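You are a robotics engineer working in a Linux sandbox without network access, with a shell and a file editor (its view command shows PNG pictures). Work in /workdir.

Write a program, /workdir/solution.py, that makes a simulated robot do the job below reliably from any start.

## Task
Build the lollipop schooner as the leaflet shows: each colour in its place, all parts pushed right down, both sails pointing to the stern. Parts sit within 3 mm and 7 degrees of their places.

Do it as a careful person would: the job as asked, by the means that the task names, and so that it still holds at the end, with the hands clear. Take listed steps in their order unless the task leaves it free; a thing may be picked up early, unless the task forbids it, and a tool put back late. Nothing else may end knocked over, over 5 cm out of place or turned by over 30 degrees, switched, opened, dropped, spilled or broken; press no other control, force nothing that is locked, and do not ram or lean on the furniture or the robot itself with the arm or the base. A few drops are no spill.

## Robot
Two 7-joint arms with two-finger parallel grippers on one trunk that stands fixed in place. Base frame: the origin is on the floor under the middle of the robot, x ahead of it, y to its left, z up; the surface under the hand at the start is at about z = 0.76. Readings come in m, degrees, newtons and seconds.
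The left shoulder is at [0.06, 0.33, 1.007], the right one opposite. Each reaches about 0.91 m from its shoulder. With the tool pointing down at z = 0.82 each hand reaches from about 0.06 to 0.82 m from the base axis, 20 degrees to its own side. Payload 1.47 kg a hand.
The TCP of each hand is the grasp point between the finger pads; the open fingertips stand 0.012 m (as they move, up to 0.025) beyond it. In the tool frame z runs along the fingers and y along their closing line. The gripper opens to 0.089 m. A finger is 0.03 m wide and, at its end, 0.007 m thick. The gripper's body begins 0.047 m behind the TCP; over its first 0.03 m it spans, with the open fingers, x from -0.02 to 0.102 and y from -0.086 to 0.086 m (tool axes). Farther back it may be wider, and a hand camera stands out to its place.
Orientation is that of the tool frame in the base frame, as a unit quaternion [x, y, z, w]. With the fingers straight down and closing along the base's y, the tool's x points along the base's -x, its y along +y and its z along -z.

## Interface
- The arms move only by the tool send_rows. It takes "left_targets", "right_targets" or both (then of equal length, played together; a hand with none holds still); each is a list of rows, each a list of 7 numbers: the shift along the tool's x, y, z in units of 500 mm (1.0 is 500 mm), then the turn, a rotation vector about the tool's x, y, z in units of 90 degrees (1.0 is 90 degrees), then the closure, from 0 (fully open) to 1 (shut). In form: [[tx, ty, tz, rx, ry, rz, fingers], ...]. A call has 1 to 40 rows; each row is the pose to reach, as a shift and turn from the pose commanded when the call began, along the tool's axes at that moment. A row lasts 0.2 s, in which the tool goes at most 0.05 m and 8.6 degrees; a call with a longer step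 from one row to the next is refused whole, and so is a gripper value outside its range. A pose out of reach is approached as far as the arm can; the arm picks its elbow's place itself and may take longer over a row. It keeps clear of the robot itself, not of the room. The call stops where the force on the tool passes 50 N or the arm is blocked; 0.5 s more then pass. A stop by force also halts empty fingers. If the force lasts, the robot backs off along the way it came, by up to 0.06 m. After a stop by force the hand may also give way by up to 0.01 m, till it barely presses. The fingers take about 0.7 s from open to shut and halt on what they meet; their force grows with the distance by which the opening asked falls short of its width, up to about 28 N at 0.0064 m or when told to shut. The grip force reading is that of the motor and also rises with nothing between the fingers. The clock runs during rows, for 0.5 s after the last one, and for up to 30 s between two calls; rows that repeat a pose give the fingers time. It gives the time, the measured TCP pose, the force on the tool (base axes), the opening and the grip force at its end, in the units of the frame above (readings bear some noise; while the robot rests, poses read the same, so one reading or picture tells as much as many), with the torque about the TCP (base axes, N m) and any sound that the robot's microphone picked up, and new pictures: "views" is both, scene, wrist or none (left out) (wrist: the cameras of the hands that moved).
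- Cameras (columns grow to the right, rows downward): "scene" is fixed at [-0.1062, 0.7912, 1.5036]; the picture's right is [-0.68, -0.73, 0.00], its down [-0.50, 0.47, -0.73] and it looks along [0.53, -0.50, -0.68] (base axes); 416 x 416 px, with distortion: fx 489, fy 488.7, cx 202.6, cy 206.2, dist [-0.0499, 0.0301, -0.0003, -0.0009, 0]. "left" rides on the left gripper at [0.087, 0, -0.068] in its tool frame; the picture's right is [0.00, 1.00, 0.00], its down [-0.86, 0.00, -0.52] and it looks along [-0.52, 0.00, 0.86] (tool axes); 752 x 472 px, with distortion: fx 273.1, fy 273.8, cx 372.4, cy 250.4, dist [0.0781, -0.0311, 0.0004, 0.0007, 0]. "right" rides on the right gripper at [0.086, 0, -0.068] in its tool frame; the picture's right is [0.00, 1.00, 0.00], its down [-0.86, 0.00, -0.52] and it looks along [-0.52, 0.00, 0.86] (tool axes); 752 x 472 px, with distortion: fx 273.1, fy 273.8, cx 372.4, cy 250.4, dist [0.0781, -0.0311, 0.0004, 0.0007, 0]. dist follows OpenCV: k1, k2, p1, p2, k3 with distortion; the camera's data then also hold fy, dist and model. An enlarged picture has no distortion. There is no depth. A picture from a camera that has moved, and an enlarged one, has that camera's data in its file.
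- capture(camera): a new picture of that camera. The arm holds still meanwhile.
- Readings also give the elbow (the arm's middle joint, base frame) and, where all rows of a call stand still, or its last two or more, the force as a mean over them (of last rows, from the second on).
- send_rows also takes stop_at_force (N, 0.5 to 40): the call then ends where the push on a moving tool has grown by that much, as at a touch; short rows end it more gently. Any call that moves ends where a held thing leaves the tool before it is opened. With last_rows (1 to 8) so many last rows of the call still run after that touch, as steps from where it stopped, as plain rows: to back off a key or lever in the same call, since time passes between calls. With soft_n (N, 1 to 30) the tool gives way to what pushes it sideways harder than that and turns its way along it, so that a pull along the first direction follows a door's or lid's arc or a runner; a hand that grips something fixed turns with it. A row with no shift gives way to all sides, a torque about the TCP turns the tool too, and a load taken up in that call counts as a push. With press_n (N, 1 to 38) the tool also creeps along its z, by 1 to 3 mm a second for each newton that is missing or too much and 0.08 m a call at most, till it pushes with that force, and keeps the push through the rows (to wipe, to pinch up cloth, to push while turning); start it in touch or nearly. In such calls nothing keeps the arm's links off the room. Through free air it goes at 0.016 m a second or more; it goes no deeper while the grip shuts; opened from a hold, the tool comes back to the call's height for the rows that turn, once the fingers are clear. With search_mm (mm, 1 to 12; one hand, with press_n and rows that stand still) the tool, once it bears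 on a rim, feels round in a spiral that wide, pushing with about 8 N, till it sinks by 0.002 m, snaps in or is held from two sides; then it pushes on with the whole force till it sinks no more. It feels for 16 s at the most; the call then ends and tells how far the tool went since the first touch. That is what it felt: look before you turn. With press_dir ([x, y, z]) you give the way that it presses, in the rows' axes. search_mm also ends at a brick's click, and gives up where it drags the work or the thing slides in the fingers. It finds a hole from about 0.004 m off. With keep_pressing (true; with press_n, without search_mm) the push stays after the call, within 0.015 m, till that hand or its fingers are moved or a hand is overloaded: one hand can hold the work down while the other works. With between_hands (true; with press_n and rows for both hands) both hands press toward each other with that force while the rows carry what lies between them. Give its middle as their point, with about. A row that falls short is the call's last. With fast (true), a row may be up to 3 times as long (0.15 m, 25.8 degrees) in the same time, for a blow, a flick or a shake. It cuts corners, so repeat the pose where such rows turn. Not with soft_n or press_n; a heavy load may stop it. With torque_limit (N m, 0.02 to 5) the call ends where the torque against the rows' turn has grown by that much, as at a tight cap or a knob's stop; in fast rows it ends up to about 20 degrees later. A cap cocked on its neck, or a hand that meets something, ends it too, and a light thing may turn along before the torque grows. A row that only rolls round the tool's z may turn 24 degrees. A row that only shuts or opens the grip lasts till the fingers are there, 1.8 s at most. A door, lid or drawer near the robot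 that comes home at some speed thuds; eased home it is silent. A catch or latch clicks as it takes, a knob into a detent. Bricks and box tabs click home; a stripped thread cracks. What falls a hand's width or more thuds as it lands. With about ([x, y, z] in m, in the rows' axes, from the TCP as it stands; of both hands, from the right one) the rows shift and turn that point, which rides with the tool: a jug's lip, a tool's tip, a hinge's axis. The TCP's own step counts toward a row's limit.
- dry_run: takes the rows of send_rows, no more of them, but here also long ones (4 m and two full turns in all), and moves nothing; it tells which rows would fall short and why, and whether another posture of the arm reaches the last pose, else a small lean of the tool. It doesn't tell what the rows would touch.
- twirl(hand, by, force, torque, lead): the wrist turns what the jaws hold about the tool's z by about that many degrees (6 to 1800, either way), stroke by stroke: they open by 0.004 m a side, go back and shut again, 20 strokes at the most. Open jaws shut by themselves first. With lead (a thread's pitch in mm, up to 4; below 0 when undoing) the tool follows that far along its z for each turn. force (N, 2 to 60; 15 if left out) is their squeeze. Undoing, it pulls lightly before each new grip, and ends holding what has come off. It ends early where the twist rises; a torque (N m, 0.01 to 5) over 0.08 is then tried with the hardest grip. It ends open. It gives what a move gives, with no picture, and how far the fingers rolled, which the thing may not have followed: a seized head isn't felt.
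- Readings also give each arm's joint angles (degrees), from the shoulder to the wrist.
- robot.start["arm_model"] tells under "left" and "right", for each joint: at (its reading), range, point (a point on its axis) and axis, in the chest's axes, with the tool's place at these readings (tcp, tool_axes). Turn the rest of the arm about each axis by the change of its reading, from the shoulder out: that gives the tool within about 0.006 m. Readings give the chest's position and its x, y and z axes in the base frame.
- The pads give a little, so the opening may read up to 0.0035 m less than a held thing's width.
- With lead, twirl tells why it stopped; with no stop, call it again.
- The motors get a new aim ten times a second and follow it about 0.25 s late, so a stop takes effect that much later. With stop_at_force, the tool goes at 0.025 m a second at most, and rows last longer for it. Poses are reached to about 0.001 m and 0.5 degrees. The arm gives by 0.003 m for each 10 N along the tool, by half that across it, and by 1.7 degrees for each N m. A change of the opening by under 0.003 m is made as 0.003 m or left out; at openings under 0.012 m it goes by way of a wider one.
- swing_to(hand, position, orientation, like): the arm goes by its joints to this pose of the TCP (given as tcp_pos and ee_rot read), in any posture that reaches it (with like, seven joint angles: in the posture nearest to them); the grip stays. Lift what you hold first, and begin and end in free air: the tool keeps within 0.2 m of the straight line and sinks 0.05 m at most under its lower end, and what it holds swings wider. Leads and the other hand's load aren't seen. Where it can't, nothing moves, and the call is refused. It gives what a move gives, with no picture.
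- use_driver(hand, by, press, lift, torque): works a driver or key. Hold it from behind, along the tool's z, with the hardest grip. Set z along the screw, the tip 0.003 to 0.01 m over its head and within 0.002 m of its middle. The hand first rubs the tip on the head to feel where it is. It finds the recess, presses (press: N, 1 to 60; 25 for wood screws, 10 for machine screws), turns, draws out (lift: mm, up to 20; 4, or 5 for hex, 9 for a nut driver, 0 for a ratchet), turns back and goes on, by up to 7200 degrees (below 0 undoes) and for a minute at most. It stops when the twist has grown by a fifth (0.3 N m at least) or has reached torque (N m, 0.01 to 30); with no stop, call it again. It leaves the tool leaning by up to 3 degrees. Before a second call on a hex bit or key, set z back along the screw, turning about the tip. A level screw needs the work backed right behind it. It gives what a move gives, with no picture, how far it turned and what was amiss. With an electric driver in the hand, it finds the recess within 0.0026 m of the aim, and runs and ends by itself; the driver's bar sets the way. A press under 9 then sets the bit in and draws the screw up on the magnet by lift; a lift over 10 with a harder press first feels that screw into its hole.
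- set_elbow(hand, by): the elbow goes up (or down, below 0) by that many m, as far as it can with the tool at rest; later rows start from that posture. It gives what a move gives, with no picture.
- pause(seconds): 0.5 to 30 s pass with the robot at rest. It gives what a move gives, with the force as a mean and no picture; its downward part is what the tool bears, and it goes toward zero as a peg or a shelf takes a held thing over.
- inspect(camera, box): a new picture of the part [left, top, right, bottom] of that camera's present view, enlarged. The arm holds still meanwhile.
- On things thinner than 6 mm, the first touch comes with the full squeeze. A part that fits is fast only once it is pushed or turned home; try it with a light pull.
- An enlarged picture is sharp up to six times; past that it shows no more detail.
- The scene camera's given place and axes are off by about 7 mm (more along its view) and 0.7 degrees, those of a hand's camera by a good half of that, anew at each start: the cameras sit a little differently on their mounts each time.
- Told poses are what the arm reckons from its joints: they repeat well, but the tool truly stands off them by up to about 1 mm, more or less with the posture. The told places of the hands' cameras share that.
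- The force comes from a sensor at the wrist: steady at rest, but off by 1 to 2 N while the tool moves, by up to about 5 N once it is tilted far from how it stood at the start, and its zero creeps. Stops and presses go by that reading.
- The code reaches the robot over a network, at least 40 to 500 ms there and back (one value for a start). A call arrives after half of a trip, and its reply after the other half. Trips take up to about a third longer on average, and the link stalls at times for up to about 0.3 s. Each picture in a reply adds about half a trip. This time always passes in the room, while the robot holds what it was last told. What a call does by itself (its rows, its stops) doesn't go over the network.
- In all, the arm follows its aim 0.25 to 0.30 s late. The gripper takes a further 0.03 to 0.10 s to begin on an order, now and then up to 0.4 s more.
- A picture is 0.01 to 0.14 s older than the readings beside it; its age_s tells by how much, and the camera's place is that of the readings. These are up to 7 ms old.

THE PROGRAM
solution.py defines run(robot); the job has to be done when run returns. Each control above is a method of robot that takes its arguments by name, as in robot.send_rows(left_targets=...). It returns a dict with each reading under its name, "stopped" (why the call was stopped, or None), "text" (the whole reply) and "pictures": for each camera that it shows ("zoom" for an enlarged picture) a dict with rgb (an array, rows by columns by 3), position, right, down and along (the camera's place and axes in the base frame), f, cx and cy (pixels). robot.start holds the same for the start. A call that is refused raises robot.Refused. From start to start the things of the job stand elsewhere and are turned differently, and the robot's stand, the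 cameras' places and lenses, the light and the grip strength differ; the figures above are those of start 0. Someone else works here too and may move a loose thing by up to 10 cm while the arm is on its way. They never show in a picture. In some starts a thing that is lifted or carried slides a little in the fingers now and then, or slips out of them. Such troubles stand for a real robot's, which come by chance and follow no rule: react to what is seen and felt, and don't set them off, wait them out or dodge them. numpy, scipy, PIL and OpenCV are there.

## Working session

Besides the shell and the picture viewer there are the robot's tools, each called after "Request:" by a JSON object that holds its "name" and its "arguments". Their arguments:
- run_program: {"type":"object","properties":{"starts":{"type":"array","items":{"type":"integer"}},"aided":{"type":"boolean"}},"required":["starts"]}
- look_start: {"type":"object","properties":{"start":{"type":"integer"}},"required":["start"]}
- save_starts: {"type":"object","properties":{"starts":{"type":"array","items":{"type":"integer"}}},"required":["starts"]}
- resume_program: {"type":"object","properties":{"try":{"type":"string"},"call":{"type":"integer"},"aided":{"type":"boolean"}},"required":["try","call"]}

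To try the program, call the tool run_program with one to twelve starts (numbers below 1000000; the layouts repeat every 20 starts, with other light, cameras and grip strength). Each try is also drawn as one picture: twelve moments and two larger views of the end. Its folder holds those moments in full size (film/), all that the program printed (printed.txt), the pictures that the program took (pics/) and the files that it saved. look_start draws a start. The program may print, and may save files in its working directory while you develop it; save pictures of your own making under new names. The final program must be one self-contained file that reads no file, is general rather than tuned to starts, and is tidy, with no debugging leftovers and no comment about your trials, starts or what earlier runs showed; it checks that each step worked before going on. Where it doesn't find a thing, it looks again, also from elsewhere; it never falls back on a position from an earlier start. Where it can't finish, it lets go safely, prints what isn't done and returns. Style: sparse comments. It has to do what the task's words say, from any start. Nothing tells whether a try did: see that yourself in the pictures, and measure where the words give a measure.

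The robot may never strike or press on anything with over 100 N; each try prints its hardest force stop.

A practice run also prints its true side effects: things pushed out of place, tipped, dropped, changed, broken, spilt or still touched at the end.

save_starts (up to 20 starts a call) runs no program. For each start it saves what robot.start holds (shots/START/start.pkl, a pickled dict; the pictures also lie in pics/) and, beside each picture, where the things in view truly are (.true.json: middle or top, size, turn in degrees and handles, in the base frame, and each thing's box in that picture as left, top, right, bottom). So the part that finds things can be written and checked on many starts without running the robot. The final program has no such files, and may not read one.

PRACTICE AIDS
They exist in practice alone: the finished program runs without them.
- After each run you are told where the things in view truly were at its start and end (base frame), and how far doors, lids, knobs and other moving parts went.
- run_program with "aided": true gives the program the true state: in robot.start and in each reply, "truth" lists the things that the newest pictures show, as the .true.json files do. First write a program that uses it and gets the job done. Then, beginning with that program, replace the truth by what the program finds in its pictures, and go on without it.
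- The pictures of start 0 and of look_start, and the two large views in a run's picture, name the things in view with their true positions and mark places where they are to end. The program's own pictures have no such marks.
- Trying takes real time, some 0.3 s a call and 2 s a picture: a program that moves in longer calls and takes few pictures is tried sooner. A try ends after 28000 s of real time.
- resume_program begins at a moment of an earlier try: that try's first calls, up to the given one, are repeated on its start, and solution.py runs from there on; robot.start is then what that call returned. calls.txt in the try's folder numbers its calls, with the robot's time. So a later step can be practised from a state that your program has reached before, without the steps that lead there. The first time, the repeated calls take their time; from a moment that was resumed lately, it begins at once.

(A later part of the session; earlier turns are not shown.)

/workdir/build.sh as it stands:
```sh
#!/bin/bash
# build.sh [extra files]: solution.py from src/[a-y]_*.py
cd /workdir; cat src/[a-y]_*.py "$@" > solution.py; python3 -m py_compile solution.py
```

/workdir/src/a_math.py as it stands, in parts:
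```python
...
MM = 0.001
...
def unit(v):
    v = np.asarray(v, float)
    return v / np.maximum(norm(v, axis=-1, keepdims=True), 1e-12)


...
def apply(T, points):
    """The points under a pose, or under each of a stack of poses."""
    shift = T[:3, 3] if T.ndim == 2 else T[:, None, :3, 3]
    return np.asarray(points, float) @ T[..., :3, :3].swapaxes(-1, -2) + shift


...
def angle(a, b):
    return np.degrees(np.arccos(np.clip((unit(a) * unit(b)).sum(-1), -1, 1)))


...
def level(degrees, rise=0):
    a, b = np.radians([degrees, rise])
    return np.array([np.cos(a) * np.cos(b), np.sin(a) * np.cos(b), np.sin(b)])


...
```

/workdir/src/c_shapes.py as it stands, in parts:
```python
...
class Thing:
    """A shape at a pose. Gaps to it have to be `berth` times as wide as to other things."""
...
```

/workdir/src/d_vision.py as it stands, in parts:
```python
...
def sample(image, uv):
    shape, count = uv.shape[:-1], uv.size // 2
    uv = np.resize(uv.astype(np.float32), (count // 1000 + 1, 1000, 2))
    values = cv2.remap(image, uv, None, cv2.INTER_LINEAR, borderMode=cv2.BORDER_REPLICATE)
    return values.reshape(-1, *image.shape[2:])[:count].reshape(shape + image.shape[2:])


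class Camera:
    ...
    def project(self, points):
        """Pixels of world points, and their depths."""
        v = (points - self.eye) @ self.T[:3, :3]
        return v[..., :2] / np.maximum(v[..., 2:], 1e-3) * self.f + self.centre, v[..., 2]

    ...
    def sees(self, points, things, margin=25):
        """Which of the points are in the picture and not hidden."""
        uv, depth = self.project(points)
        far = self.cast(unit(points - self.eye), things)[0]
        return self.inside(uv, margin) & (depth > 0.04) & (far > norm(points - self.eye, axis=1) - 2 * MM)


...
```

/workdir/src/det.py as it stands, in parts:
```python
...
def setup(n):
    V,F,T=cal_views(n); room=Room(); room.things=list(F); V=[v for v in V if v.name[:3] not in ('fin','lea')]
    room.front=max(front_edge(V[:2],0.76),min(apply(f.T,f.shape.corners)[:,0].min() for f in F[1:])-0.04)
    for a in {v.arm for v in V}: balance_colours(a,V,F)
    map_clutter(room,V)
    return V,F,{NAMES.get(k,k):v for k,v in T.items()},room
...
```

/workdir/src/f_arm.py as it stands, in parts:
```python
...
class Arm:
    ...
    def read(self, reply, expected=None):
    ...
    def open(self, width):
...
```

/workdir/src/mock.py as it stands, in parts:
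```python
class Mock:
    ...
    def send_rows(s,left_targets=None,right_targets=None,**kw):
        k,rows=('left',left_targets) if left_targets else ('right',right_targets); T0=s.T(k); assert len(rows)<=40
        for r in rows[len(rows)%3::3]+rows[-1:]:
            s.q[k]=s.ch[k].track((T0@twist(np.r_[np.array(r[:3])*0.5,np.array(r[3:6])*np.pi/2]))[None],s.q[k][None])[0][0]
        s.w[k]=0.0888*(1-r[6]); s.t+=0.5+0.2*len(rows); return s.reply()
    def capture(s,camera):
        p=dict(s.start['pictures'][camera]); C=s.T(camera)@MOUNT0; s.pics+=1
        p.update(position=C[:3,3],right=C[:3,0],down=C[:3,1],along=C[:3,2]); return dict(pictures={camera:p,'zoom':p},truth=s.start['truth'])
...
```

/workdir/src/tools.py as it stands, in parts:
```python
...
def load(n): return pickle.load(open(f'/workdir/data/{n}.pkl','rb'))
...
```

```bash
cd /workdir; sed -n 1,128p src/c_shapes.py; cat src/d_vision.py
```

```text
# ---------------------------------------------------------------- shapes (millimetres)

ANY, RED, TEAL, YELLOW, BLUE, WHITE, BROWN, WOOD, NAVY, DARK, CLOTH = range(11)


def bounds(points):
    middle = (points.min(0) + points.max(0)) / 2
    return middle, points.max(0) - middle, norm(points - middle, axis=1).max()


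def outside(points, solid):
    """Distance from the solid's bounding box."""
    excess = np.maximum(np.abs(points - solid.middle) - solid.half, 0)
    return np.sqrt(np.einsum('ij,ij->i', excess, excess))


class Piece:
    """A convex solid of one colour. The edges of a rough piece are not used for fitting."""

    def __init__(self, points, colour, rough=False):
        points = np.array(points, float) * MM
        self.hull = hull = ConvexHull(points)
        self.colour, self.rough = colour, rough
        self.corners = points[hull.vertices]
        self.planes = np.unique(hull.equations.round(7), axis=0)
        self.middle, self.half, self.radius = bounds(self.corners)

    def depth(self, points):
        return (points @ self.planes[:, :3].T + self.planes[:, 3]).max(1)

    def edges(self, spacing):
        """Rows of point, tangent and the normals of the two faces that meet there."""
        hull, rows = self.hull, []
        for i, (face, neighbours) in enumerate(zip(hull.simplices, hull.neighbors)):
            for k, j in enumerate(neighbours):
                n0, n1 = hull.equations[i, :3], hull.equations[j, :3]
                if i < j and n0 @ n1 < 0.99999:
                    a, b = hull.points[np.delete(face, k)]
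                    n = int(norm(b - a) / spacing) + 1
                    t = (np.arange(n)[:, None] + 0.5) / n
                    rows.append(np.hstack([a + t * (b - a), np.tile(np.r_[unit(b - a), n0, n1], (n, 1))]))
        return np.vstack(rows)

    def skin(self, spacing, rng):
        """Rows of point and normal, about `spacing` apart."""
        tri = self.hull.points[self.hull.simplices]
        area = np.cumsum(norm(np.cross(tri[:, 1] - tri[:, 0], tri[:, 2] - tri[:, 0]), axis=1) / 2)
        k = np.searchsorted(area, np.arange(rng.random() * spacing ** 2, area[-1], spacing ** 2))
        return np.hstack([(rng.dirichlet([1, 1, 1], len(k))[..., None] * tri[k]).sum(1), self.hull.equations[k, :3]])


def thin_out(points, cell):
    return np.unique(np.floor(points / cell).astype(int), axis=0, return_index=True)[1]


class Shape:
    def __init__(self, pieces, grain=2.0, round_=False):
        self.pieces, self.grain, self.round = pieces, grain * MM, round_
        self.corners = np.vstack([p.corners for p in pieces])
        self.middle, self.half, self.radius = bounds(self.corners)

    def edges(self):
        return np.vstack([p.edges(min(self.grain, 4 * MM) / 2) for p in self.pieces if not p.rough])

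    def skin(self):
        """Rows of point, normal and colour on the outer surface."""
        rng, rows = np.random.default_rng(0), []
        for piece in self.pieces:
            s = piece.skin(self.grain, rng)
            for other in self.pieces:
                if other is not piece and len(s):
                    s = s[other.depth(s[:, :3] + 2e-5 * s[:, 3:]) > 0]
            rows.append(np.column_stack([s, np.full(len(s), piece.colour)]))
        return np.vstack(rows)

    def cloud(self):
        spacing = max(2.5 * MM, self.grain / 3)
        points = np.vstack([self.corners] + [p.edges(spacing)[:, :3] for p in self.pieces])
        return points[thin_out(points, spacing)]

    def distance(self, points, limit):
        """A lower bound, between 0 and `limit`, of each point's distance."""
        flat = points.reshape(-1, 3)
        result = np.full(len(flat), float(limit))
        near = np.flatnonzero(outside(flat, self) < limit)
        flat = flat[near]
        for piece in self.pieces if len(near) else []:
            d = outside(flat, piece)
            k = np.flatnonzero(d < limit)
            if len(k):
                result[near[k]] = np.minimum(result[near[k]], np.maximum(d[k], piece.depth(flat[k])))
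        return result.reshape(points.shape[:-1])

    def cast(self, origin, rays, far, colour):
        """Shortens the rays (`far`) that hit this shape and notes the colour; returns which they are."""
        def passing(index, middle, radius):
            along = rays[index] @ (middle - origin)
            return index[(np.sum((middle - origin) ** 2) - along ** 2 < radius ** 2) & (along - radius < far[index])]

        hits = np.zeros(len(rays), bool)
        near = passing(np.arange(len(rays)), self.middle, self.radius)
        for piece in self.pieces if len(near) else []:
            k = passing(near, piece.middle, piece.radius)
            if len(k):
                slope = rays[k] @ piece.planes[:, :3].T + 1e-12
                t = -(piece.planes[:, :3] @ origin + piece.planes[:, 3]) / slope
                enter, leave = np.where(slope < 0, t, -9).max(1), np.where(slope > 0, t, 9).min(1)
                ok = (enter < leave) & (enter > 0.005) & (enter < far[k])
                far[k[ok]], colour[k[ok]], hits[k[ok]] = enter[ok], piece.colour, True
        return hits


def lathe(profile, x=0, y=0, sides=24):
    a = np.arange(sides) * 2 * np.pi / sides
    grow = 2 / (1 + np.cos(np.pi / sides))
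    return [(x + grow * r * np.cos(t), y + grow * r * np.sin(t), z) for r, z in profile for t in a]


def rod(r, z0, z1, x=0, y=0, sides=24):
    return lathe([(r, z0), (r, z1)], x, y, sides)


def plate(outline, half):


# ---------------------------------------------------------------- pictures

# Colour; then, in hundredths, a weight and the means, spreads and correlations of log(R/G), log(B/G) and log(brightness).
PALETTE = [
    (RED, 47, 113, -18, 539, 28, 8, 15, -60, -37, 17), (RED, 33, 147, -26, 511, 14, 13, 23, 35, -26, -10),
    (RED, 19, 118, -35, 484, 24, 18, 34, 0, -15, 12), (TEAL, 67, -99, 5, 487, 26, 6, 26, -47, -10, -4),
    (TEAL, 25, -88, 5, 544, 28, 6, 13, -40, -1, -9), (TEAL, 7, -57, -8, 429, 23, 11, 29, -72, -4, 9),
    (YELLOW, 40, 36, -140, 530, 9, 32, 16, -55, -51, 4), (YELLOW, 39, 47, -128, 480, 9, 34, 25, -47, -43, 3),
    (YELLOW, 21, 10, -97, 554, 11, 49, 6, -77, -32, 19), (BLUE, 54, -55, 38, 506, 14, 8, 25, -68, 14, -41),
    (BLUE, 25, -53, 22, 556, 15, 13, 6, -70, 6, -14), (BLUE, 21, -29, 28, 429, 19, 14, 34, -89, -22, 21),
    (WHITE, 67, 6, -7, 545, 6, 7, 13, -71, -57, 54), (WHITE, 25, 12, -13, 510, 6, 7, 20, -57, -10, 10),
    (WHITE, 9, 24, -27, 469, 8, 10, 25, -63, -7, 7), (BROWN, 67, 64, -66, 483, 10, 16, 36, -50, -62, 2),
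    (BROWN, 28, 42, -32, 494, 17, 15, 35, -90, -66, 51), (BROWN, 5, 28, -59, 555, 14, 17, 6, -77, -19, 3),
    (WOOD, 70, 29, -52, 524, 6, 9, 19, -73, -35, 22), (WOOD, 25, 13, -38, 551, 9, 12, 8, -74, -39, 25),
    (WOOD, 5, 34, -48, 439, 14, 22, 31, -87, 36, -48), (NAVY, 55, 5, 24, 437, 15, 25, 60, -86, -77, 60),
    (NAVY, 26, 36, -18, 432, 8, 9, 32, -25, -68, -2), (NAVY, 19, -40, 73, 442, 16, 7, 14, -84, -43, 37),
    (DARK, 55, 11, -8, 380, 7, 7, 72, -34, -20, -19), (DARK, 31, 50, -70, 384, 9, 17, 36, -51, -48, 2),
    (DARK, 13, 43, 1, 281, 36, 39, 37, -66, 26, -13), (CLOTH, 86, -108, 64, 480, 16, 6, 27, -17, -24, -36),
    (CLOTH, 11, -102, 57, 531, 15, 9, 14, -11, 15, -43), (CLOTH, 3, -15, 23, 437, 28, 30, 75, -87, 53, -70)]


def colour_table():
    """For each RGB cell, how likely each colour is."""
    c = np.log(np.indices((64, 64, 64)).reshape(3, -1).T * 4 + 8.0)
    features = np.column_stack([c[:, 0] - c[:, 1], c[:, 2] - c[:, 1], c.max(1)])
    table = np.zeros((len(c), CLOTH + 1), np.float32)
    table[:, ANY] = 0.01
    for colour, *numbers in PALETTE:
        weight, mean, sigma, (xy, xz, yz) = np.split(np.array(numbers) / 100, [1, 4, 7])
        C = np.array([[1, xy, xz], [xy, 1, yz], [xz, yz, 1]]) * np.outer(sigma, sigma) * 1.2
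        d = features - mean
        table[:, colour] += weight * (1 + (d @ inv(C) * d).sum(1) / 8) ** -5.5 / np.sqrt(np.linalg.det(C)) / 16
    return table / table.sum(1, keepdims=True)


COLOURS = colour_table()


def camera_pose(picture):
    axes = np.column_stack([picture['right'], picture['down'], picture['along']])
    return pose(picture['position'], Rotation.from_matrix(axes).as_matrix())


def lens_of(picture):
    """Camera matrix and distortion."""
    f, fy = picture['f'], picture.get('fy', picture['f'])
    K = np.array([[f, 0, picture['cx'] - 0.5], [0, fy, picture['cy'] - 0.5], [0, 0, 1]])
    return K, np.array(picture.get('dist', np.zeros(5)), float)


def sample(image, uv):
    shape, count = uv.shape[:-1], uv.size // 2
    uv = np.resize(uv.astype(np.float32), (count // 1000 + 1, 1000, 2))
    values = cv2.remap(image, uv, None, cv2.INTER_LINEAR, borderMode=cv2.BORDER_REPLICATE)
    return values.reshape(-1, *image.shape[2:])[:count].reshape(shape + image.shape[2:])


class Camera:
    """A pinhole camera that sees a little less than the real one, and the robot's parts before it."""

    def __init__(self, picture, T, hands=()):
        self.T, self.hands = T, list(hands)
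        K, dist = lens_of(picture)
        self.f, self.centre = K.diagonal()[:2] * (1.05 if dist.any() else 1), K[:2, 2]
        self.size = np.array(np.shape(picture['rgb'])[1::-1])

    @property
    def eye(self):
        return self.T[:3, 3]

    def project(self, points):
        """Pixels of world points, and their depths."""
        v = (points - self.eye) @ self.T[:3, :3]
        return v[..., :2] / np.maximum(v[..., 2:], 1e-3) * self.f + self.centre, v[..., 2]

    def rays(self, uv):
        p = (np.reshape(uv, (-1, 2)) - self.centre) / self.f
        return unit(np.column_stack([p, np.ones(len(p))])) @ self.T[:3, :3].T

    def inside(self, uv, margin=2):
        return ((uv > margin) & (uv < self.size - 1 - margin)).all(-1)

    def cast(self, rays, things):
        """Distance, colour and index of the thing that each ray meets."""
        far, colour, which = np.full(len(rays), 9.0), np.zeros(len(rays), int), np.full(len(rays), -1)
        for i, thing in enumerate(list(things) + self.hands):
            which[thing.cast(self.eye, rays, far, colour)] = i
        return far, colour, which

    def sees(self, points, things, margin=25):
        """Which of the points are in the picture and not hidden."""
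        uv, depth = self.project(points)
        far = self.cast(unit(points - self.eye), things)[0]
        return self.inside(uv, margin) & (depth > 0.04) & (far > norm(points - self.eye, axis=1) - 2 * MM)


class View(Camera):
    def __init__(self, picture, T, hands, arm):
        super().__init__(picture, T, hands)
        self.arm = arm
        K, dist = lens_of(picture)
        plain = np.vstack([np.column_stack([np.diag(self.f), self.centre]), Z])
        maps = cv2.initUndistortRectifyMap(K, dist, None, plain, self.size.tolist(), cv2.CV_32FC1)
        rgb = cv2.remap(np.asarray(picture['rgb'], np.float32), *maps, cv2.INTER_CUBIC, borderMode=cv2.BORDER_REPLICATE)
        self.rgb = cv2.GaussianBlur(rgb, (0, 0), 0.6)

    def cells(self, rgb):
        """Rows of COLOURS, once the camera's colour cast is taken out."""
        c = np.clip(np.maximum(rgb * self.arm.balance, 4 * rgb - 765), 0, 255).astype(np.int32) >> 2
        return (c[..., 0] << 12) + (c[..., 1] << 6) + c[..., 2]


def outline(thing, view, scene, count=260):
    """The thing's visible colour edges: points in its frame, picture normals, the colours either side and which side is outside."""
    E = thing.shape.edges
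    to_eye = unit(apply(inv(thing.T), view.eye) - E[:, :3])
    a, b = (E[:, 6:9] * to_eye).sum(1), (E[:, 9:] * to_eye).sum(1)
    E = E[np.maximum(a, b) > 0]
    a, b = a[np.maximum(a, b) > 0], b[np.maximum(a, b) > 0]
    E = E[(a * b < 0) | ((E[:, 6:9] * E[:, 9:]).sum(1) < 0.6)]
    points = apply(thing.T, E[:, :3])
    uv, depth = view.project(points)
    along = view.project(points + 1e-4 * E[:, 3:6] @ thing.T[:3, :3].T)[0] - uv
    ok = view.inside(uv, 4) & (depth > 0.02)
    if not ok.any():
        return np.zeros((0, 3)), None, None, None
    E, points, uv, normal = E[ok], points[ok], uv[ok], unit(along[ok])[:, ::-1] * [1, -1]
    k = thin_out(uv, 2.0)
    E, points, uv, normal = E[k], points[k], uv[k], normal[k]
    reach = norm(points - view.eye, axis=1)
    things = [thing] + [t for t in scene if t is not thing]
    offsets = np.array([-1.6, -0.4, 0.4, 1.6])[:, None, None]
    far, colour, which = (v.reshape(4, -1) for v in view.cast(view.rays(uv + offsets * normal), things))
    own = (which == 0) & (np.abs(far - reach) < 0.004)
    hidden = (which > 0) & (far < reach - 0.001)
    ok = ((own[1] | own[2]) & ~hidden.any(0) & (colour[1] != colour[2])
          & (colour[0] == colour[1]) & (colour[2] == colour[3]))
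    k = np.flatnonzero(ok)
    k = k[np.unique(np.linspace(0, len(k) - 1, min(count, len(k))).astype(int))]
    return E[k, :3], normal[k], colour[1:3, k].T, 1.0 * (which[1, k] == 0) - (which[2, k] == 0)


def edge_candidates(view, uv, normal, colours, reach):
    """For each search line, the offsets (px) and merits of the three likeliest edges."""
    s = np.arange(-reach - 3, reach + 4)
    line = uv[:, None] + s[None, :, None] * normal[:, None]
    side = normal[:, None, ::-1] * [1, -1]
    rgb = (sample(view.rgb, line) + sample(view.rgb, line + side) + sample(view.rgb, line - side)) / 3
    slope = norm(rgb[:, 2:] - rgb[:, :-2], axis=2)
    before, here, after = slope[:, 1:-3], slope[:, 2:-2], slope[:, 3:-1]
    offset = s[3:-3] + np.clip(0.5 * (after - before) / np.maximum(2 * here - before - after, 1e-3), -0.5, 0.5)
    cells = view.cells(rgb)
    A, B = (COLOURS[cells, colours[:, k, None]] * (colours[:, k, None] != ANY) for k in (0, 1))

    def match(mine, theirs, known, a, b):
        mine, theirs = np.maximum(mine[:, a], mine[:, b]), np.minimum(theirs[:, a], theirs[:, b])
        return 0.1 + 0.9 * np.maximum(mine, (1 - theirs) * np.where(known, 0.35, 1)[:, None])

    merit = match(A, B, colours[:, 0] != ANY, np.s_[:-6], np.s_[1:-5]) * match(B, A, colours[:, 1] != ANY, np.s_[6:], np.s_[5:-1])
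    contrast = here / (rgb[:, 3:-3].max(2) + 40)
    merit *= (here >= before) * (here > after) * contrast ** 2 / (contrast ** 2 + 0.1 ** 2) * view.inside(line[:, 3:-3])
    best = np.argsort(-merit, axis=1)[:, :3]
    return np.take_along_axis(offset, best, 1), np.take_along_axis(merit, best, 1)


def spread(shift, degrees, axes=np.eye(3), lever=(0, 0, 0)):
    """Information matrix of a pose known to `shift` mm and `degrees` in these axes, at `lever` from its middle."""
    sigma = np.r_[np.broadcast_to(shift, 3) * MM, np.radians(np.broadcast_to(degrees, 3))]
    A = np.eye(6)
    A[:3, 3:] = np.cross(lever, np.eye(3))
    A = np.kron(np.eye(2), axes[:3, :3].T) @ A
    return A.T @ np.diag(sigma ** -2.0) @ A


def fit(priors, views, scene, ranges=(4, 2, 1), mounts=None, steady=False):
    """Moves the things (keys of `priors`) till their edges meet those in the views.

    Unless `steady`, all views but the first may shift a little as well. So may the cameras on the arms in `mounts`.
    Outlines may look a little too wide or narrow. Sets each thing's count of search lines and the share that found support.
    """
    things, arms = list(priors), list(mounts or {})
    loose = [] if steady else list(views[1:])
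    movers = things + loose
    slack = [spread(0.6, 0.08) if view.arm is views[0].arm else spread(1.5, 0.2) for view in loose]
    prior = block_diag(*priors.values(), *slack, *[mounts[arm] for arm in arms], np.eye(len(things)) / (0.25 * MM) ** 2)
    for i, thing in enumerate(things if len(views) == 1 else []):
        sight = unit(thing.middle - views[0].eye)
        prior[6 * i:6 * i + 3, 6 * i:6 * i + 3] += np.outer(sight, sight) / (0.2 * MM) ** 2
    scene = things + [t for t in scene if t not in priors]
    total = np.zeros(len(prior))
    for span in ranges:
        rows = [(np.zeros((1, len(prior))), np.zeros((1, 3)), np.zeros((1, 3)), np.ones(1), np.full(1, -1))]
        for (v, view), (i, thing) in itertools.product(enumerate(views), enumerate(things)):
            points, normal, colours, outward = outline(thing, view, scene)
            if len(points) < 6:
                continue
            points = apply(thing.T, points)
            uv, depth = view.project(points)
            g = np.stack([((view.project(points + 1e-4 * e)[0] - uv) * normal).sum(1) / 1e-4 for e in np.eye(3)], 1)
            J = np.zeros((len(points), len(movers) + len(arms), 6))
            J[:, i] = np.hstack([g, np.cross(points - thing.middle, g)])
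            own = -np.hstack([g, np.cross(points - view.eye, g)])
            if view in loose:
                J[:, len(things) + v - 1] = own
            if view.arm in arms:
                J[:, len(movers) + arms.index(view.arm)] = own @ np.kron(np.eye(2), view.T[:3, :3])
            reach = int(np.clip(span * MM * view.f[0] / np.median(depth), 3, 45))
            offsets, merits = edge_candidates(view, uv, normal, colours, reach)
            swell = np.outer(outward * view.f[0] / depth, np.eye(len(things))[i])
            rows.append((np.hstack([J.reshape(len(J), -1), swell]), offsets, merits, np.full(len(J), reach), np.full(len(J), i)))
        J, offsets, merits, reach, owner = (np.concatenate(c) for c in zip(*rows))
        step = np.zeros(len(prior))
        for share in (0.6, 0.6, 0.45, 0.3, 0.3, 0.2, 0.15, 0.1):
            sigma = np.maximum(share * reach, 0.9)
            w = merits * np.exp(-0.5 * ((offsets - (J @ step)[:, None]) / sigma[:, None]) ** 2)
            held = w.sum(1) / (w.sum(1) + 0.12)
            aim = (w * offsets).sum(1) / (w.sum(1) + 1e-9)
            weight = held / (4 * sigma)
            H = J.T @ (J * weight[:, None]) + prior
            step = np.linalg.solve(H, J.T @ (weight * aim) - prior @ total)
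        total[:-len(things)] += step[:-len(things)]
        steps = [twist(s) for s in step[:-len(things)].reshape(-1, 6)]
        for mover, D in zip(movers, steps):
            mover.T = about(mover.middle if mover in things else mover.eye, D) @ mover.T
        for arm, D in zip(arms, steps[len(movers):]):
            arm.mount = arm.mount @ D
            for view in views:
                view.T = view.T @ D if view.arm is arm else view.T
    for i, thing in enumerate(things):
        thing.lines = int((owner == i).sum())
        thing.support = held[owner == i].sum() / max(thing.lines, 1)
```

```bash
cd /workdir; cat > hook.py <<'E'
print('x')
E
cat > /tmp/exp.py <<'E'
import numpy as np
def run(robot):
    def show(tag,r):
        print(tag,'w',r['right_gripper_width'],r['right_finger_force'],'R',r['right_ft_force'],r['right_moment'],'L',r['left_ft_force'],r['left_moment'],r['left_gripper_width'],r['stopped'])
    show('start',robot.pause(seconds=0.5))
    r=robot.capture(camera='right'); r=robot.capture(camera='left')
    show('closed',robot.send_rows(right_targets=[[0,0,0,0,0,0,1-23.2/88.8]]))
    show('rest',robot.pause(seconds=1))
    r=robot.capture(camera='right'); r=robot.capture(camera='left')
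E
rm hook.py; cp /tmp/exp.py solution.py
```

```text
(no output)
```

Request:
{"name": "resume_program", "arguments": {"try": "023_start22", "call": 243}}

```text
start 22: the program ran to its end; ended at 441 s after 7 calls; force stops 0; side effects: boat lollipop broken; boat lollipop is still touched; picture: runs/026_start22/film.png
truly, at the start (base frame, m): boat hull middle [0.497, 0.251, 0.789], turned -102.0 degrees; mast middle [0.418, 0.584, 0.867], turned -89.0 degrees; red sail middle [0.565, 0.5, 0.817], turned -89.0 degrees; yellow pennant middle [0.442, 0.453, 0.779], turned 44.0 degrees; mast middle [0.42, 0.509, 0.867], turned -89.0 degrees; white sail middle [0.5, 0.508, 0.817], turned -89.0 degrees; blue pennant middle [0.449, 0.585, 0.779], turned 101.0 degrees; red lollipop middle [0.618, 0.041, 0.782], turned -174.0 degrees; teal lollipop middle [0.548, -0.026, 0.782], turned 7.0 degrees; teal lollipop middle [0.558, -0.181, 0.782], turned -143.0 degrees; red lollipop middle [0.621, -0.117, 0.79], turned 167.0 degrees; white cabin middle [0.379, 0.036, 0.783], turned 94.0 degrees; small lifebuoy middle [0.421, -0.083, 0.775], turned 166.0 degrees; red rudder middle [0.509, 0.058, 0.774], turned 4.0 degrees; rigging board middle [0.489, 0.565, 0.782], turned -89.0 degrees; lollipop board middle [0.512, -0.065, 0.785], turned -90.0 degrees
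truly, at the end (base frame, m): boat hull middle [0.494, 0.251, 0.789], turned -102.0 degrees; mast middle [0.499, 0.276, 0.881], turned 147.0 degrees; red sail middle [0.565, 0.5, 0.817], turned -89.0 degrees; yellow pennant middle [0.442, 0.453, 0.779], turned 44.0 degrees; mast middle [0.478, 0.176, 0.881], turned -135.0 degrees; white sail middle [0.5, 0.508, 0.817], turned -89.0 degrees; blue pennant middle [0.449, 0.585, 0.779], turned 101.0 degrees; red lollipop middle [0.618, 0.041, 0.782], turned -174.0 degrees; teal lollipop middle [0.493, -0.159, 0.913], turned 6.0 degrees; teal lollipop middle [0.517, 0.2, 0.825], turned -155.0 degrees; red lollipop middle [0.528, 0.248, 0.825], turned 103.0 degrees; white cabin middle [0.511, 0.332, 0.827], turned -102.0 degrees; small lifebuoy middle [0.512, 0.333, 0.842], turned -102.0 degrees; red rudder middle [0.525, 0.398, 0.799], turned -102.0 degrees; lollipop board middle [0.512, -0.065, 0.785], turned -90.0 degrees; striped menu card middle [0.727, -0.204, 0.799], turned -121.0 degrees
start w 0.036 0.1 R [-0.8, 1.1, -1.7] [0.15, 0.01, -0.04] L [-0.5, -1.0, -0.5] [0.0, -0.08, 0.19] 0.0037 None
closed w 0.0257 5.6 R [-1.4, 1.4, -0.8] [0.13, -0.01, -0.04] L [0.1, -1.0, -1.4] [0.02, -0.08, 0.2] 0.0031 None
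rest w 0.0257 5.1 R [-1.1, 1.4, -0.6] [0.14, 0.02, -0.01] L [0.1, -1.0, -1.5] [0.03, -0.07, 0.21] 0.0031 None
```

```bash
cd /workdir; ./build.sh; ls data | head -50; cat src/det.py; cat src/plan0.py; cat src/dry.py; cat dr.sh; cat src/mock.py
```

```text
20.pkl
21.pkl
22.pkl
23.pkl
24.pkl
25.pkl
26.pkl
27.pkl
28.pkl
29.pkl
30.pkl
31.pkl
32.pkl
33.pkl
34.pkl
35.pkl
36.pkl
37.pkl
38.pkl
39.pkl
cal.pkl
det20.pkl
det21.pkl
det22.pkl
det23.pkl
det24.pkl
det25.pkl
det26.pkl
det27.pkl
det28.pkl
det29.pkl
det30.pkl
det31.pkl
det32.pkl
det33.pkl
det34.pkl
det35.pkl
det36.pkl
det37.pkl
det38.pkl
det39.pkl
pix.npy
true20.pkl
true21.pkl
true22.pkl
true23.pkl
true24.pkl
true25.pkl
true26.pkl
true27.pkl
exec(open('/workdir/src/tools.py').read())
LOL=['rudder','cabin','lifebuoy']+['red lollipop','teal lollipop']*2; RIG=['mast','mast','white sail','red sail','blue pennant','yellow pennant']
def setup(n):
    V,F,T=cal_views(n); room=Room(); room.things=list(F); V=[v for v in V if v.name[:3] not in ('fin','lea')]
    room.front=max(front_edge(V[:2],0.76),min(apply(f.T,f.shape.corners)[:,0].min() for f in F[1:])-0.04)
    for a in {v.arm for v in V}: balance_colours(a,V,F)
    map_clutter(room,V)
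    return V,F,{NAMES.get(k,k):v for k,v in T.items()},room
def err(t,T):
    u=min(T.get(t.kind,[dict(centre=[0,0,0],tilt=0)]),key=lambda u:norm(t.middle-u['centre']))
    return norm(t.middle-u['centre'])*1e3, angle(t.T[:3,2],Z)-u['tilt']
if __name__=='__main__':
  for n in map(int,sys.argv[1:]):
    V,F,T,room=setup(n); t0=time.time(); s=f'{n}'; out=[]
    for b,kinds,pre in ((F[1],LOL,'lol'),(F[2],RIG,'rig')):
        W=[v for v in V if v.name[:3]==pre]
        found=Search(room,W,b.T[:3,3],0.25,F).find(kinds)
        fit({t:spread(2,6) for t in found},W,F,(3,2,1.5))
        for t in found:
            e,a=err(t,T); a=a-180*(t.kind=='lifebuoy' and a>150); s+=(f' {t.kind[:2]+t.kind.split()[-1][0]} {t.quality*100:.0f}/{t.support*10:.0f}({e:.0f},{a:.0f})' if e>3.5 or abs(a)>6 or t.support<0.62 or t.quality<0.33 else ''); kinds=list(kinds); kinds.remove(t.kind)
        if kinds: s+=f' MISSING {kinds}'
        out+=found
    print(s,round(time.time()-t0),flush=True)
    pickle.dump([(t.kind,t.T,err(t,T)) for t in out],open(f'/workdir/data/det{n}.pkl','wb'))
# offline planning test over the layouts with true poses
exec(open('/workdir/src/det.py').read().split("if __name__")[0]); exec(open('/workdir/src/mock.py').read())
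def scene(n):
    V,F,T,room=setup(n); B=Builder(Mock(n)); B.room.__dict__.update(room.__dict__); B.hull=F[0]; B.boards=F[1:]
    B.room.things+=[Thing(k,P@pose([0,0,0.006*(k=='lifebuoy')])) for k,P,_ in pickle.load(open(f'/workdir/data/det{n}.pkl','rb'))]
    return B
if __name__=='__main__':
  for n in map(int,sys.argv[1:]):
    B=scene(n); s=f'{n}'; t0=time.time()
    for step in STEPS:
        for place in step:
            for margin in MARGINS:
                parts=[t for t in B.loose() if t.kind==place.kind]; tight='t'*(margin<0.002)
                plans=[(p,t) for t in parts if (p:=B.plan(t,place,margin))]
                if plans: break
            (cost,source,c),part=min(plans,key=lambda o:o[0][0],default=((0,B.pick_site(parts[0],margin),None),parts[0]))
            tl=lambda T: f'{angle(T[:3,2],-Z):.0f}'
            s+=f" {place.kind[:2]+place.kind.split()[-1][0]}:"+(f"{c.arm.side[0].upper()}{cost:.1f}"+('H' if len(c.poses)==1 else '')+tight+('s' if c.width==0.004 else '') if c else 'NONE')
            if not c: s+=f'(g{len(choose(source.pinches,[source],300))})'
            part.T=B.goal(place); B.mounted[place]=part
    print(s,round(time.time()-t0),flush=True)
# whole job with true poses and no pictures: routes, arm-to-arm gaps
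exec(open('/workdir/src/st.py').read())
EV=[]
def fit(priors,*a,**k):
    for t in priors: t.support,t.lines=0.8,200
class V0: pass
def picture(s,points=None):
    v=V0(); v.eye=s.camera().eye; return v
Arm.picture=picture
def shut(s,w): s.open(w); return True
Arm.shut=shut; Arm.grasps=lambda s,w:True
def locate(s,p): s.missing.remove(p); s.room.things.append(p)
Builder.locate=locate
_sw=Mock.swing_to
def swing_to(s,hand,position,orientation,like):
    a=s.B.arms[hand=='right']; body=[Thing(t.kind,t.T,t.shape) for t in a.other.body()]; Q=np.linspace(a.q,np.radians(like),12)[1:]
    g=min(clearance(a.hand().shape,a.chain.forward(Q)[0],body,0.04).min(),min((t.distance(a.links(*a.chain.forward(Q)[1:])[:,2:],0.2)-LINK_RADII[2:]).min() for t in body))
    if g<0.028: EV.append(f'gap{g*1e3:.0f}@{sys._getframe(3).f_code.co_name[:4]}')
    return _sw(s,hand,position,orientation,like)
Mock.swing_to=swing_to
_watch=Scene.watch
def watch(s,arm,*a,**k):
    v=_watch(s,arm,*a,**k)
    if len(v)<2: EV.append('1v:'+a[1][0].kind[:3]+a[1][0].kind.split()[-1][0]+('' if arm.load else '*'))
    return v
Scene.watch=watch
def note(n):
    f=getattr(Builder,n)
    def g(s,*a,**k): EV.append(n.upper()); return f(s,*a,**k)
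    setattr(Builder,n,g)
for n_ in ('pass_on','set_down','adjust'): note(n_)
_drag=Builder.drag
def drag(s,p):
    for arm,q,T,shift in ways_to_drag(s.arms,p):
        EV.append('DRAG'); arm.open(3*MM); arm.travel(q); p.T=shifted(p.T,shift); return True
    return False
Builder.drag=drag
if __name__=='__main__':
  for n in map(int,sys.argv[1:]):
    B=scene(n); r=B.arms[0].robot; r.B=B; EV.clear(); t0=time.time()
    for a in B.arms: a.open(NARROW); a.line(shifted(a.T,Z*(0.76+0.38-a.T[2,3])),step=0.045)
    for k in range(22):
        if sum(e[0]=='[' for e in EV)>2: break
        try:
            if B.work(): break
        except Trouble as e:
            EV.append(f'[{e}]'); pickle.dump((n,[(t.kind,t.T) for t in B.room.things],[(a.q,a.T,a.width,a.grip,a.pinch,a.load and B.room.things.index(a.load)) for a in B.arms]),open(f'/tmp/dry{n}_{k}.pkl','wb'))
    print(n,len(B.mounted),'calls',r.n,'sim',round(r.t),'cpu',round(time.time()-t0),' '.join(EV),flush=True)
export OMP_NUM_THREADS=1 OPENBLAS_NUM_THREADS=1; cd /workdir
python3 src/dry.py $1 > /tmp/dr1.txt 2>&1 & python3 src/dry.py $2 > /tmp/dr2.txt 2>&1; wait; cat /tmp/dr1.txt /tmp/dr2.txt | cut -c1-420
class Mock:
    class Refused(Exception): pass
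    def __init__(s,n):
        s.start=S=pickle.load(open(f'/workdir/shots/{n}/start.pkl','rb')); S['truth']=[]
        for c in ('scene','left','right'): S['truth']+=json.load(open(f'/workdir/shots/{n}/pics/000_{c}.true.json'))['things']
        s.ch={k:Chain(S['arm_model'][k],pose(S['chest position'],np.array(S['chest axes']).T)) for k in ('left','right')}
        s.q={k:np.radians(S[k+'_joint angles']) for k in s.ch}; s.w={k:0.0888 for k in s.ch}; s.t=0; s.n=0; s.pics=0
    def T(s,k): return s.ch[k].forward(s.q[k])[0][0]
    def reply(s):
        r=dict(stopped=None,text='',time=s.t); s.n+=1
        for k in s.ch:
            T=s.T(k); r.update({k+'_tcp_pos':T[:3,3],k+'_ee_rot':Rotation.from_matrix(T[:3,:3]).as_quat(),k+'_joint angles':np.degrees(s.q[k]),k+'_gripper_width':s.w[k],k+'_ft_force':[0,0,0],k+'_finger_force':5})
        return r
    def swing_to(s,hand,position,orientation,like): s.t+=0.8+np.abs(np.radians(like)-s.q[hand]).max(); s.q[hand]=np.radians(like); return s.reply()
    def send_rows(s,left_targets=None,right_targets=None,**kw):
        k,rows=('left',left_targets) if left_targets else ('right',right_targets); T0=s.T(k); assert len(rows)<=40
        for r in rows[len(rows)%3::3]+rows[-1:]:
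            s.q[k]=s.ch[k].track((T0@twist(np.r_[np.array(r[:3])*0.5,np.array(r[3:6])*np.pi/2]))[None],s.q[k][None])[0][0]
        s.w[k]=0.0888*(1-r[6]); s.t+=0.5+0.2*len(rows); return s.reply()
    def capture(s,camera):
        p=dict(s.start['pictures'][camera]); C=s.T(camera)@MOUNT0; s.pics+=1
        p.update(position=C[:3,3],right=C[:3,0],down=C[:3,1],along=C[:3,2]); return dict(pictures={camera:p,'zoom':p},truth=s.start['truth'])
    def inspect(s,camera,box): return s.capture(camera)
```

```bash
cd /workdir; export OMP_NUM_THREADS=1 OPENBLAS_NUM_THREADS=1; cat > /tmp/a.py <<'E'
exec(open('/workdir/src/st.py').read())
def hollowness(thing, views, scene):
    out=[]
    ring = np.array([level(a) for a in range(0, 360, 30)])
    for z, sign in ((0, -1), (21, 1)):
        points = apply(thing.T, MM * np.vstack([r * ring + z * Z for r in (1, 2.6, 4.6, 5.6)])); e=[]
        for view in views:
            facing = sign * thing.T[:3, 2] @ unit(view.eye - points[0])
            if facing > 0.2 and view.sees(points, [t for t in scene if t is not thing], 3).all():
                g = np.log(sample(view.rgb, view.project(points)[0]).sum(1) + 30).reshape(4, -1)
                e.append(f'{facing:.1f}:{(g[2].mean()-g[:2].mean())*100:.0f}/{(g[3].mean()-g[:2].mean())*100:.0f}')
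        out.append(' '.join(e))
    return out
for n in range(20,40):
    V,F,T,room=setup(n); th=[Thing(k,P) for k,P,_ in pickle.load(open(f'/workdir/data/det{n}.pkl','rb'))]
    for t in th:
        if 'pennant' in t.kind:
            u=T[t.kind][0]; a,b=hollowness(t,[v for v in V if v.name[:3]=='rig'],F+th)
            print(n,t.kind[0],round(angle(t.T[:3,2],Z)),u['tilt'],'OPEN',a,'| TOP',b)
print(u)
E
python3 /tmp/a.py
```

```text
20 b 1 0 OPEN  | TOP 1.0:4/5 0.9:-6/-15 0.8:-4/-11
20 y 3 0 OPEN  | TOP 0.9:4/2 0.9:-1/-3 0.8:-7/-11 0.9:-7/-13
21 y 3 0 OPEN  | TOP 0.9:5/5 1.0:-1/-2 0.9:-5/-10
21 b 5 0 OPEN  | TOP 0.9:-1/-7 1.0:-1/-8 0.9:-1/-12
22 y 2 0 OPEN  | TOP 0.9:-3/-10 0.9:-6/-13
22 b 1 0 OPEN  | TOP 0.9:0/3 0.9:-3/-11 0.8:1/-6 0.9:-6/-20
23 y 85 90 OPEN 0.6:28/42 0.3:14/19 | TOP 
23 b 1 0 OPEN  | TOP 0.8:6/9 0.9:8/11 0.8:7/6 1.0:3/1
24 y 2 0 OPEN  | TOP 0.9:3/1 0.9:2/-2 0.8:2/-3 0.9:-4/-11
24 b 2 0 OPEN  | TOP 0.9:1/2 1.0:-7/-9 0.8:1/0 0.9:-11/-14
25 y 1 0 OPEN  | TOP 0.9:9/9 0.8:-3/-16 0.8:-3/-17
25 b 92 90 OPEN 0.6:30/46 | TOP 
26 y 5 0 OPEN  | TOP 1.0:7/5 0.9:1/-4 0.8:-0/-6
26 b 1 0 OPEN  | TOP 1.0:5/2 1.0:2/2 0.9:-2/-12
27 b 2 0 OPEN  | TOP 0.9:3/4 1.0:2/3 0.8:3/2 0.9:-1/-2
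27 y 2 0 OPEN  | TOP 1.0:1/-3 0.9:-5/-12 0.7:-3/-14 0.8:-2/-12
28 y 3 0 OPEN  | TOP 0.8:-3/-10 1.0:-1/-10 0.9:-2/-14
28 b 6 0 OPEN  | TOP 1.0:-0/-3 0.9:-13/-24
29 b 1 0 OPEN  | TOP 1.0:3/0 0.9:-5/-7 0.8:3/-2 0.9:-7/-15
29 y 3 0 OPEN  | TOP 1.0:5/-1 1.0:1/-4 0.9:-1/-11
30 y 3 0 OPEN  | TOP 0.8:7/-0 1.0:6/4 0.7:1/-10 0.9:3/-6
30 b 3 0 OPEN  | TOP 1.0:-0/1 0.9:-14/-16 0.7:-10/-15 0.9:-13/-21
31 b 1 0 OPEN  | TOP 0.9:4/8 0.9:3/2 1.0:-3/-5
31 y 1 0 OPEN  | TOP 0.8:3/-1 1.0:5/3 0.7:1/-9 0.9:3/-7
32 y 2 0 OPEN  | TOP 0.9:6/0 0.9:-4/-11 0.8:-2/-10
32 b 2 0 OPEN  | TOP 0.8:-1/-6 1.0:-2/-11 0.7:-2/-8 0.9:2/-7
33 y 2 0 OPEN  | TOP 0.8:-2/-8 1.0:2/-4 0.8:-4/-12 0.9:4/-3
33 b 3 0 OPEN  | TOP 1.0:6/7 0.8:3/2
34 b 2 0 OPEN  | TOP 0.9:0/-2 0.9:-6/-5 0.8:-1/-3 0.9:-8/-12
34 y 2 0 OPEN  | TOP 0.9:-2/-10 0.8:1/-1 1.0:-4/-9
35 y 0 0 OPEN  | TOP 0.8:6/5 0.9:6/4 0.8:5/0 1.0:3/-1
35 b 1 0 OPEN  | TOP 0.9:3/3 0.8:-6/-18 0.8:-9/-20
36 b 2 0 OPEN  | TOP 0.9:8/13 0.9:0/-1 0.8:8/2 1.0:-2/-10
36 y 93 90 OPEN 0.4:40/52 0.6:56/83 0.6:47/67 | TOP 
37 y 3 0 OPEN  | TOP 0.9:-0/-3 0.9:5/5 0.9:1/-2 1.0:3/-1
37 b 2 0 OPEN  | TOP 1.0:6/7 1.0:2/1 0.7:-3/-9 0.9:5/3
38 b 1 0 OPEN  | TOP 0.9:7/12 1.0:3/2 0.9:6/1
38 y 3 0 OPEN  | TOP 0.9:10/8 0.8:1/-12 0.8:-7/-21
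39 b 1 0 OPEN  | TOP 0.9:4/6 0.9:-10/-15 0.9:-8/-9
39 y 2 0 OPEN  | TOP 0.8:4/4 0.9:-3/-8 0.8:2/-3 1.0:0/-7
{'name': 'yellow pennant', 'centre': [0.481, 0.582, 0.779], 'size': [0.047, 0.014, 0.021], 'yaw': -128.0, 'tilt': 0, 'foot_top_z': [0.769, 0.79]}
```

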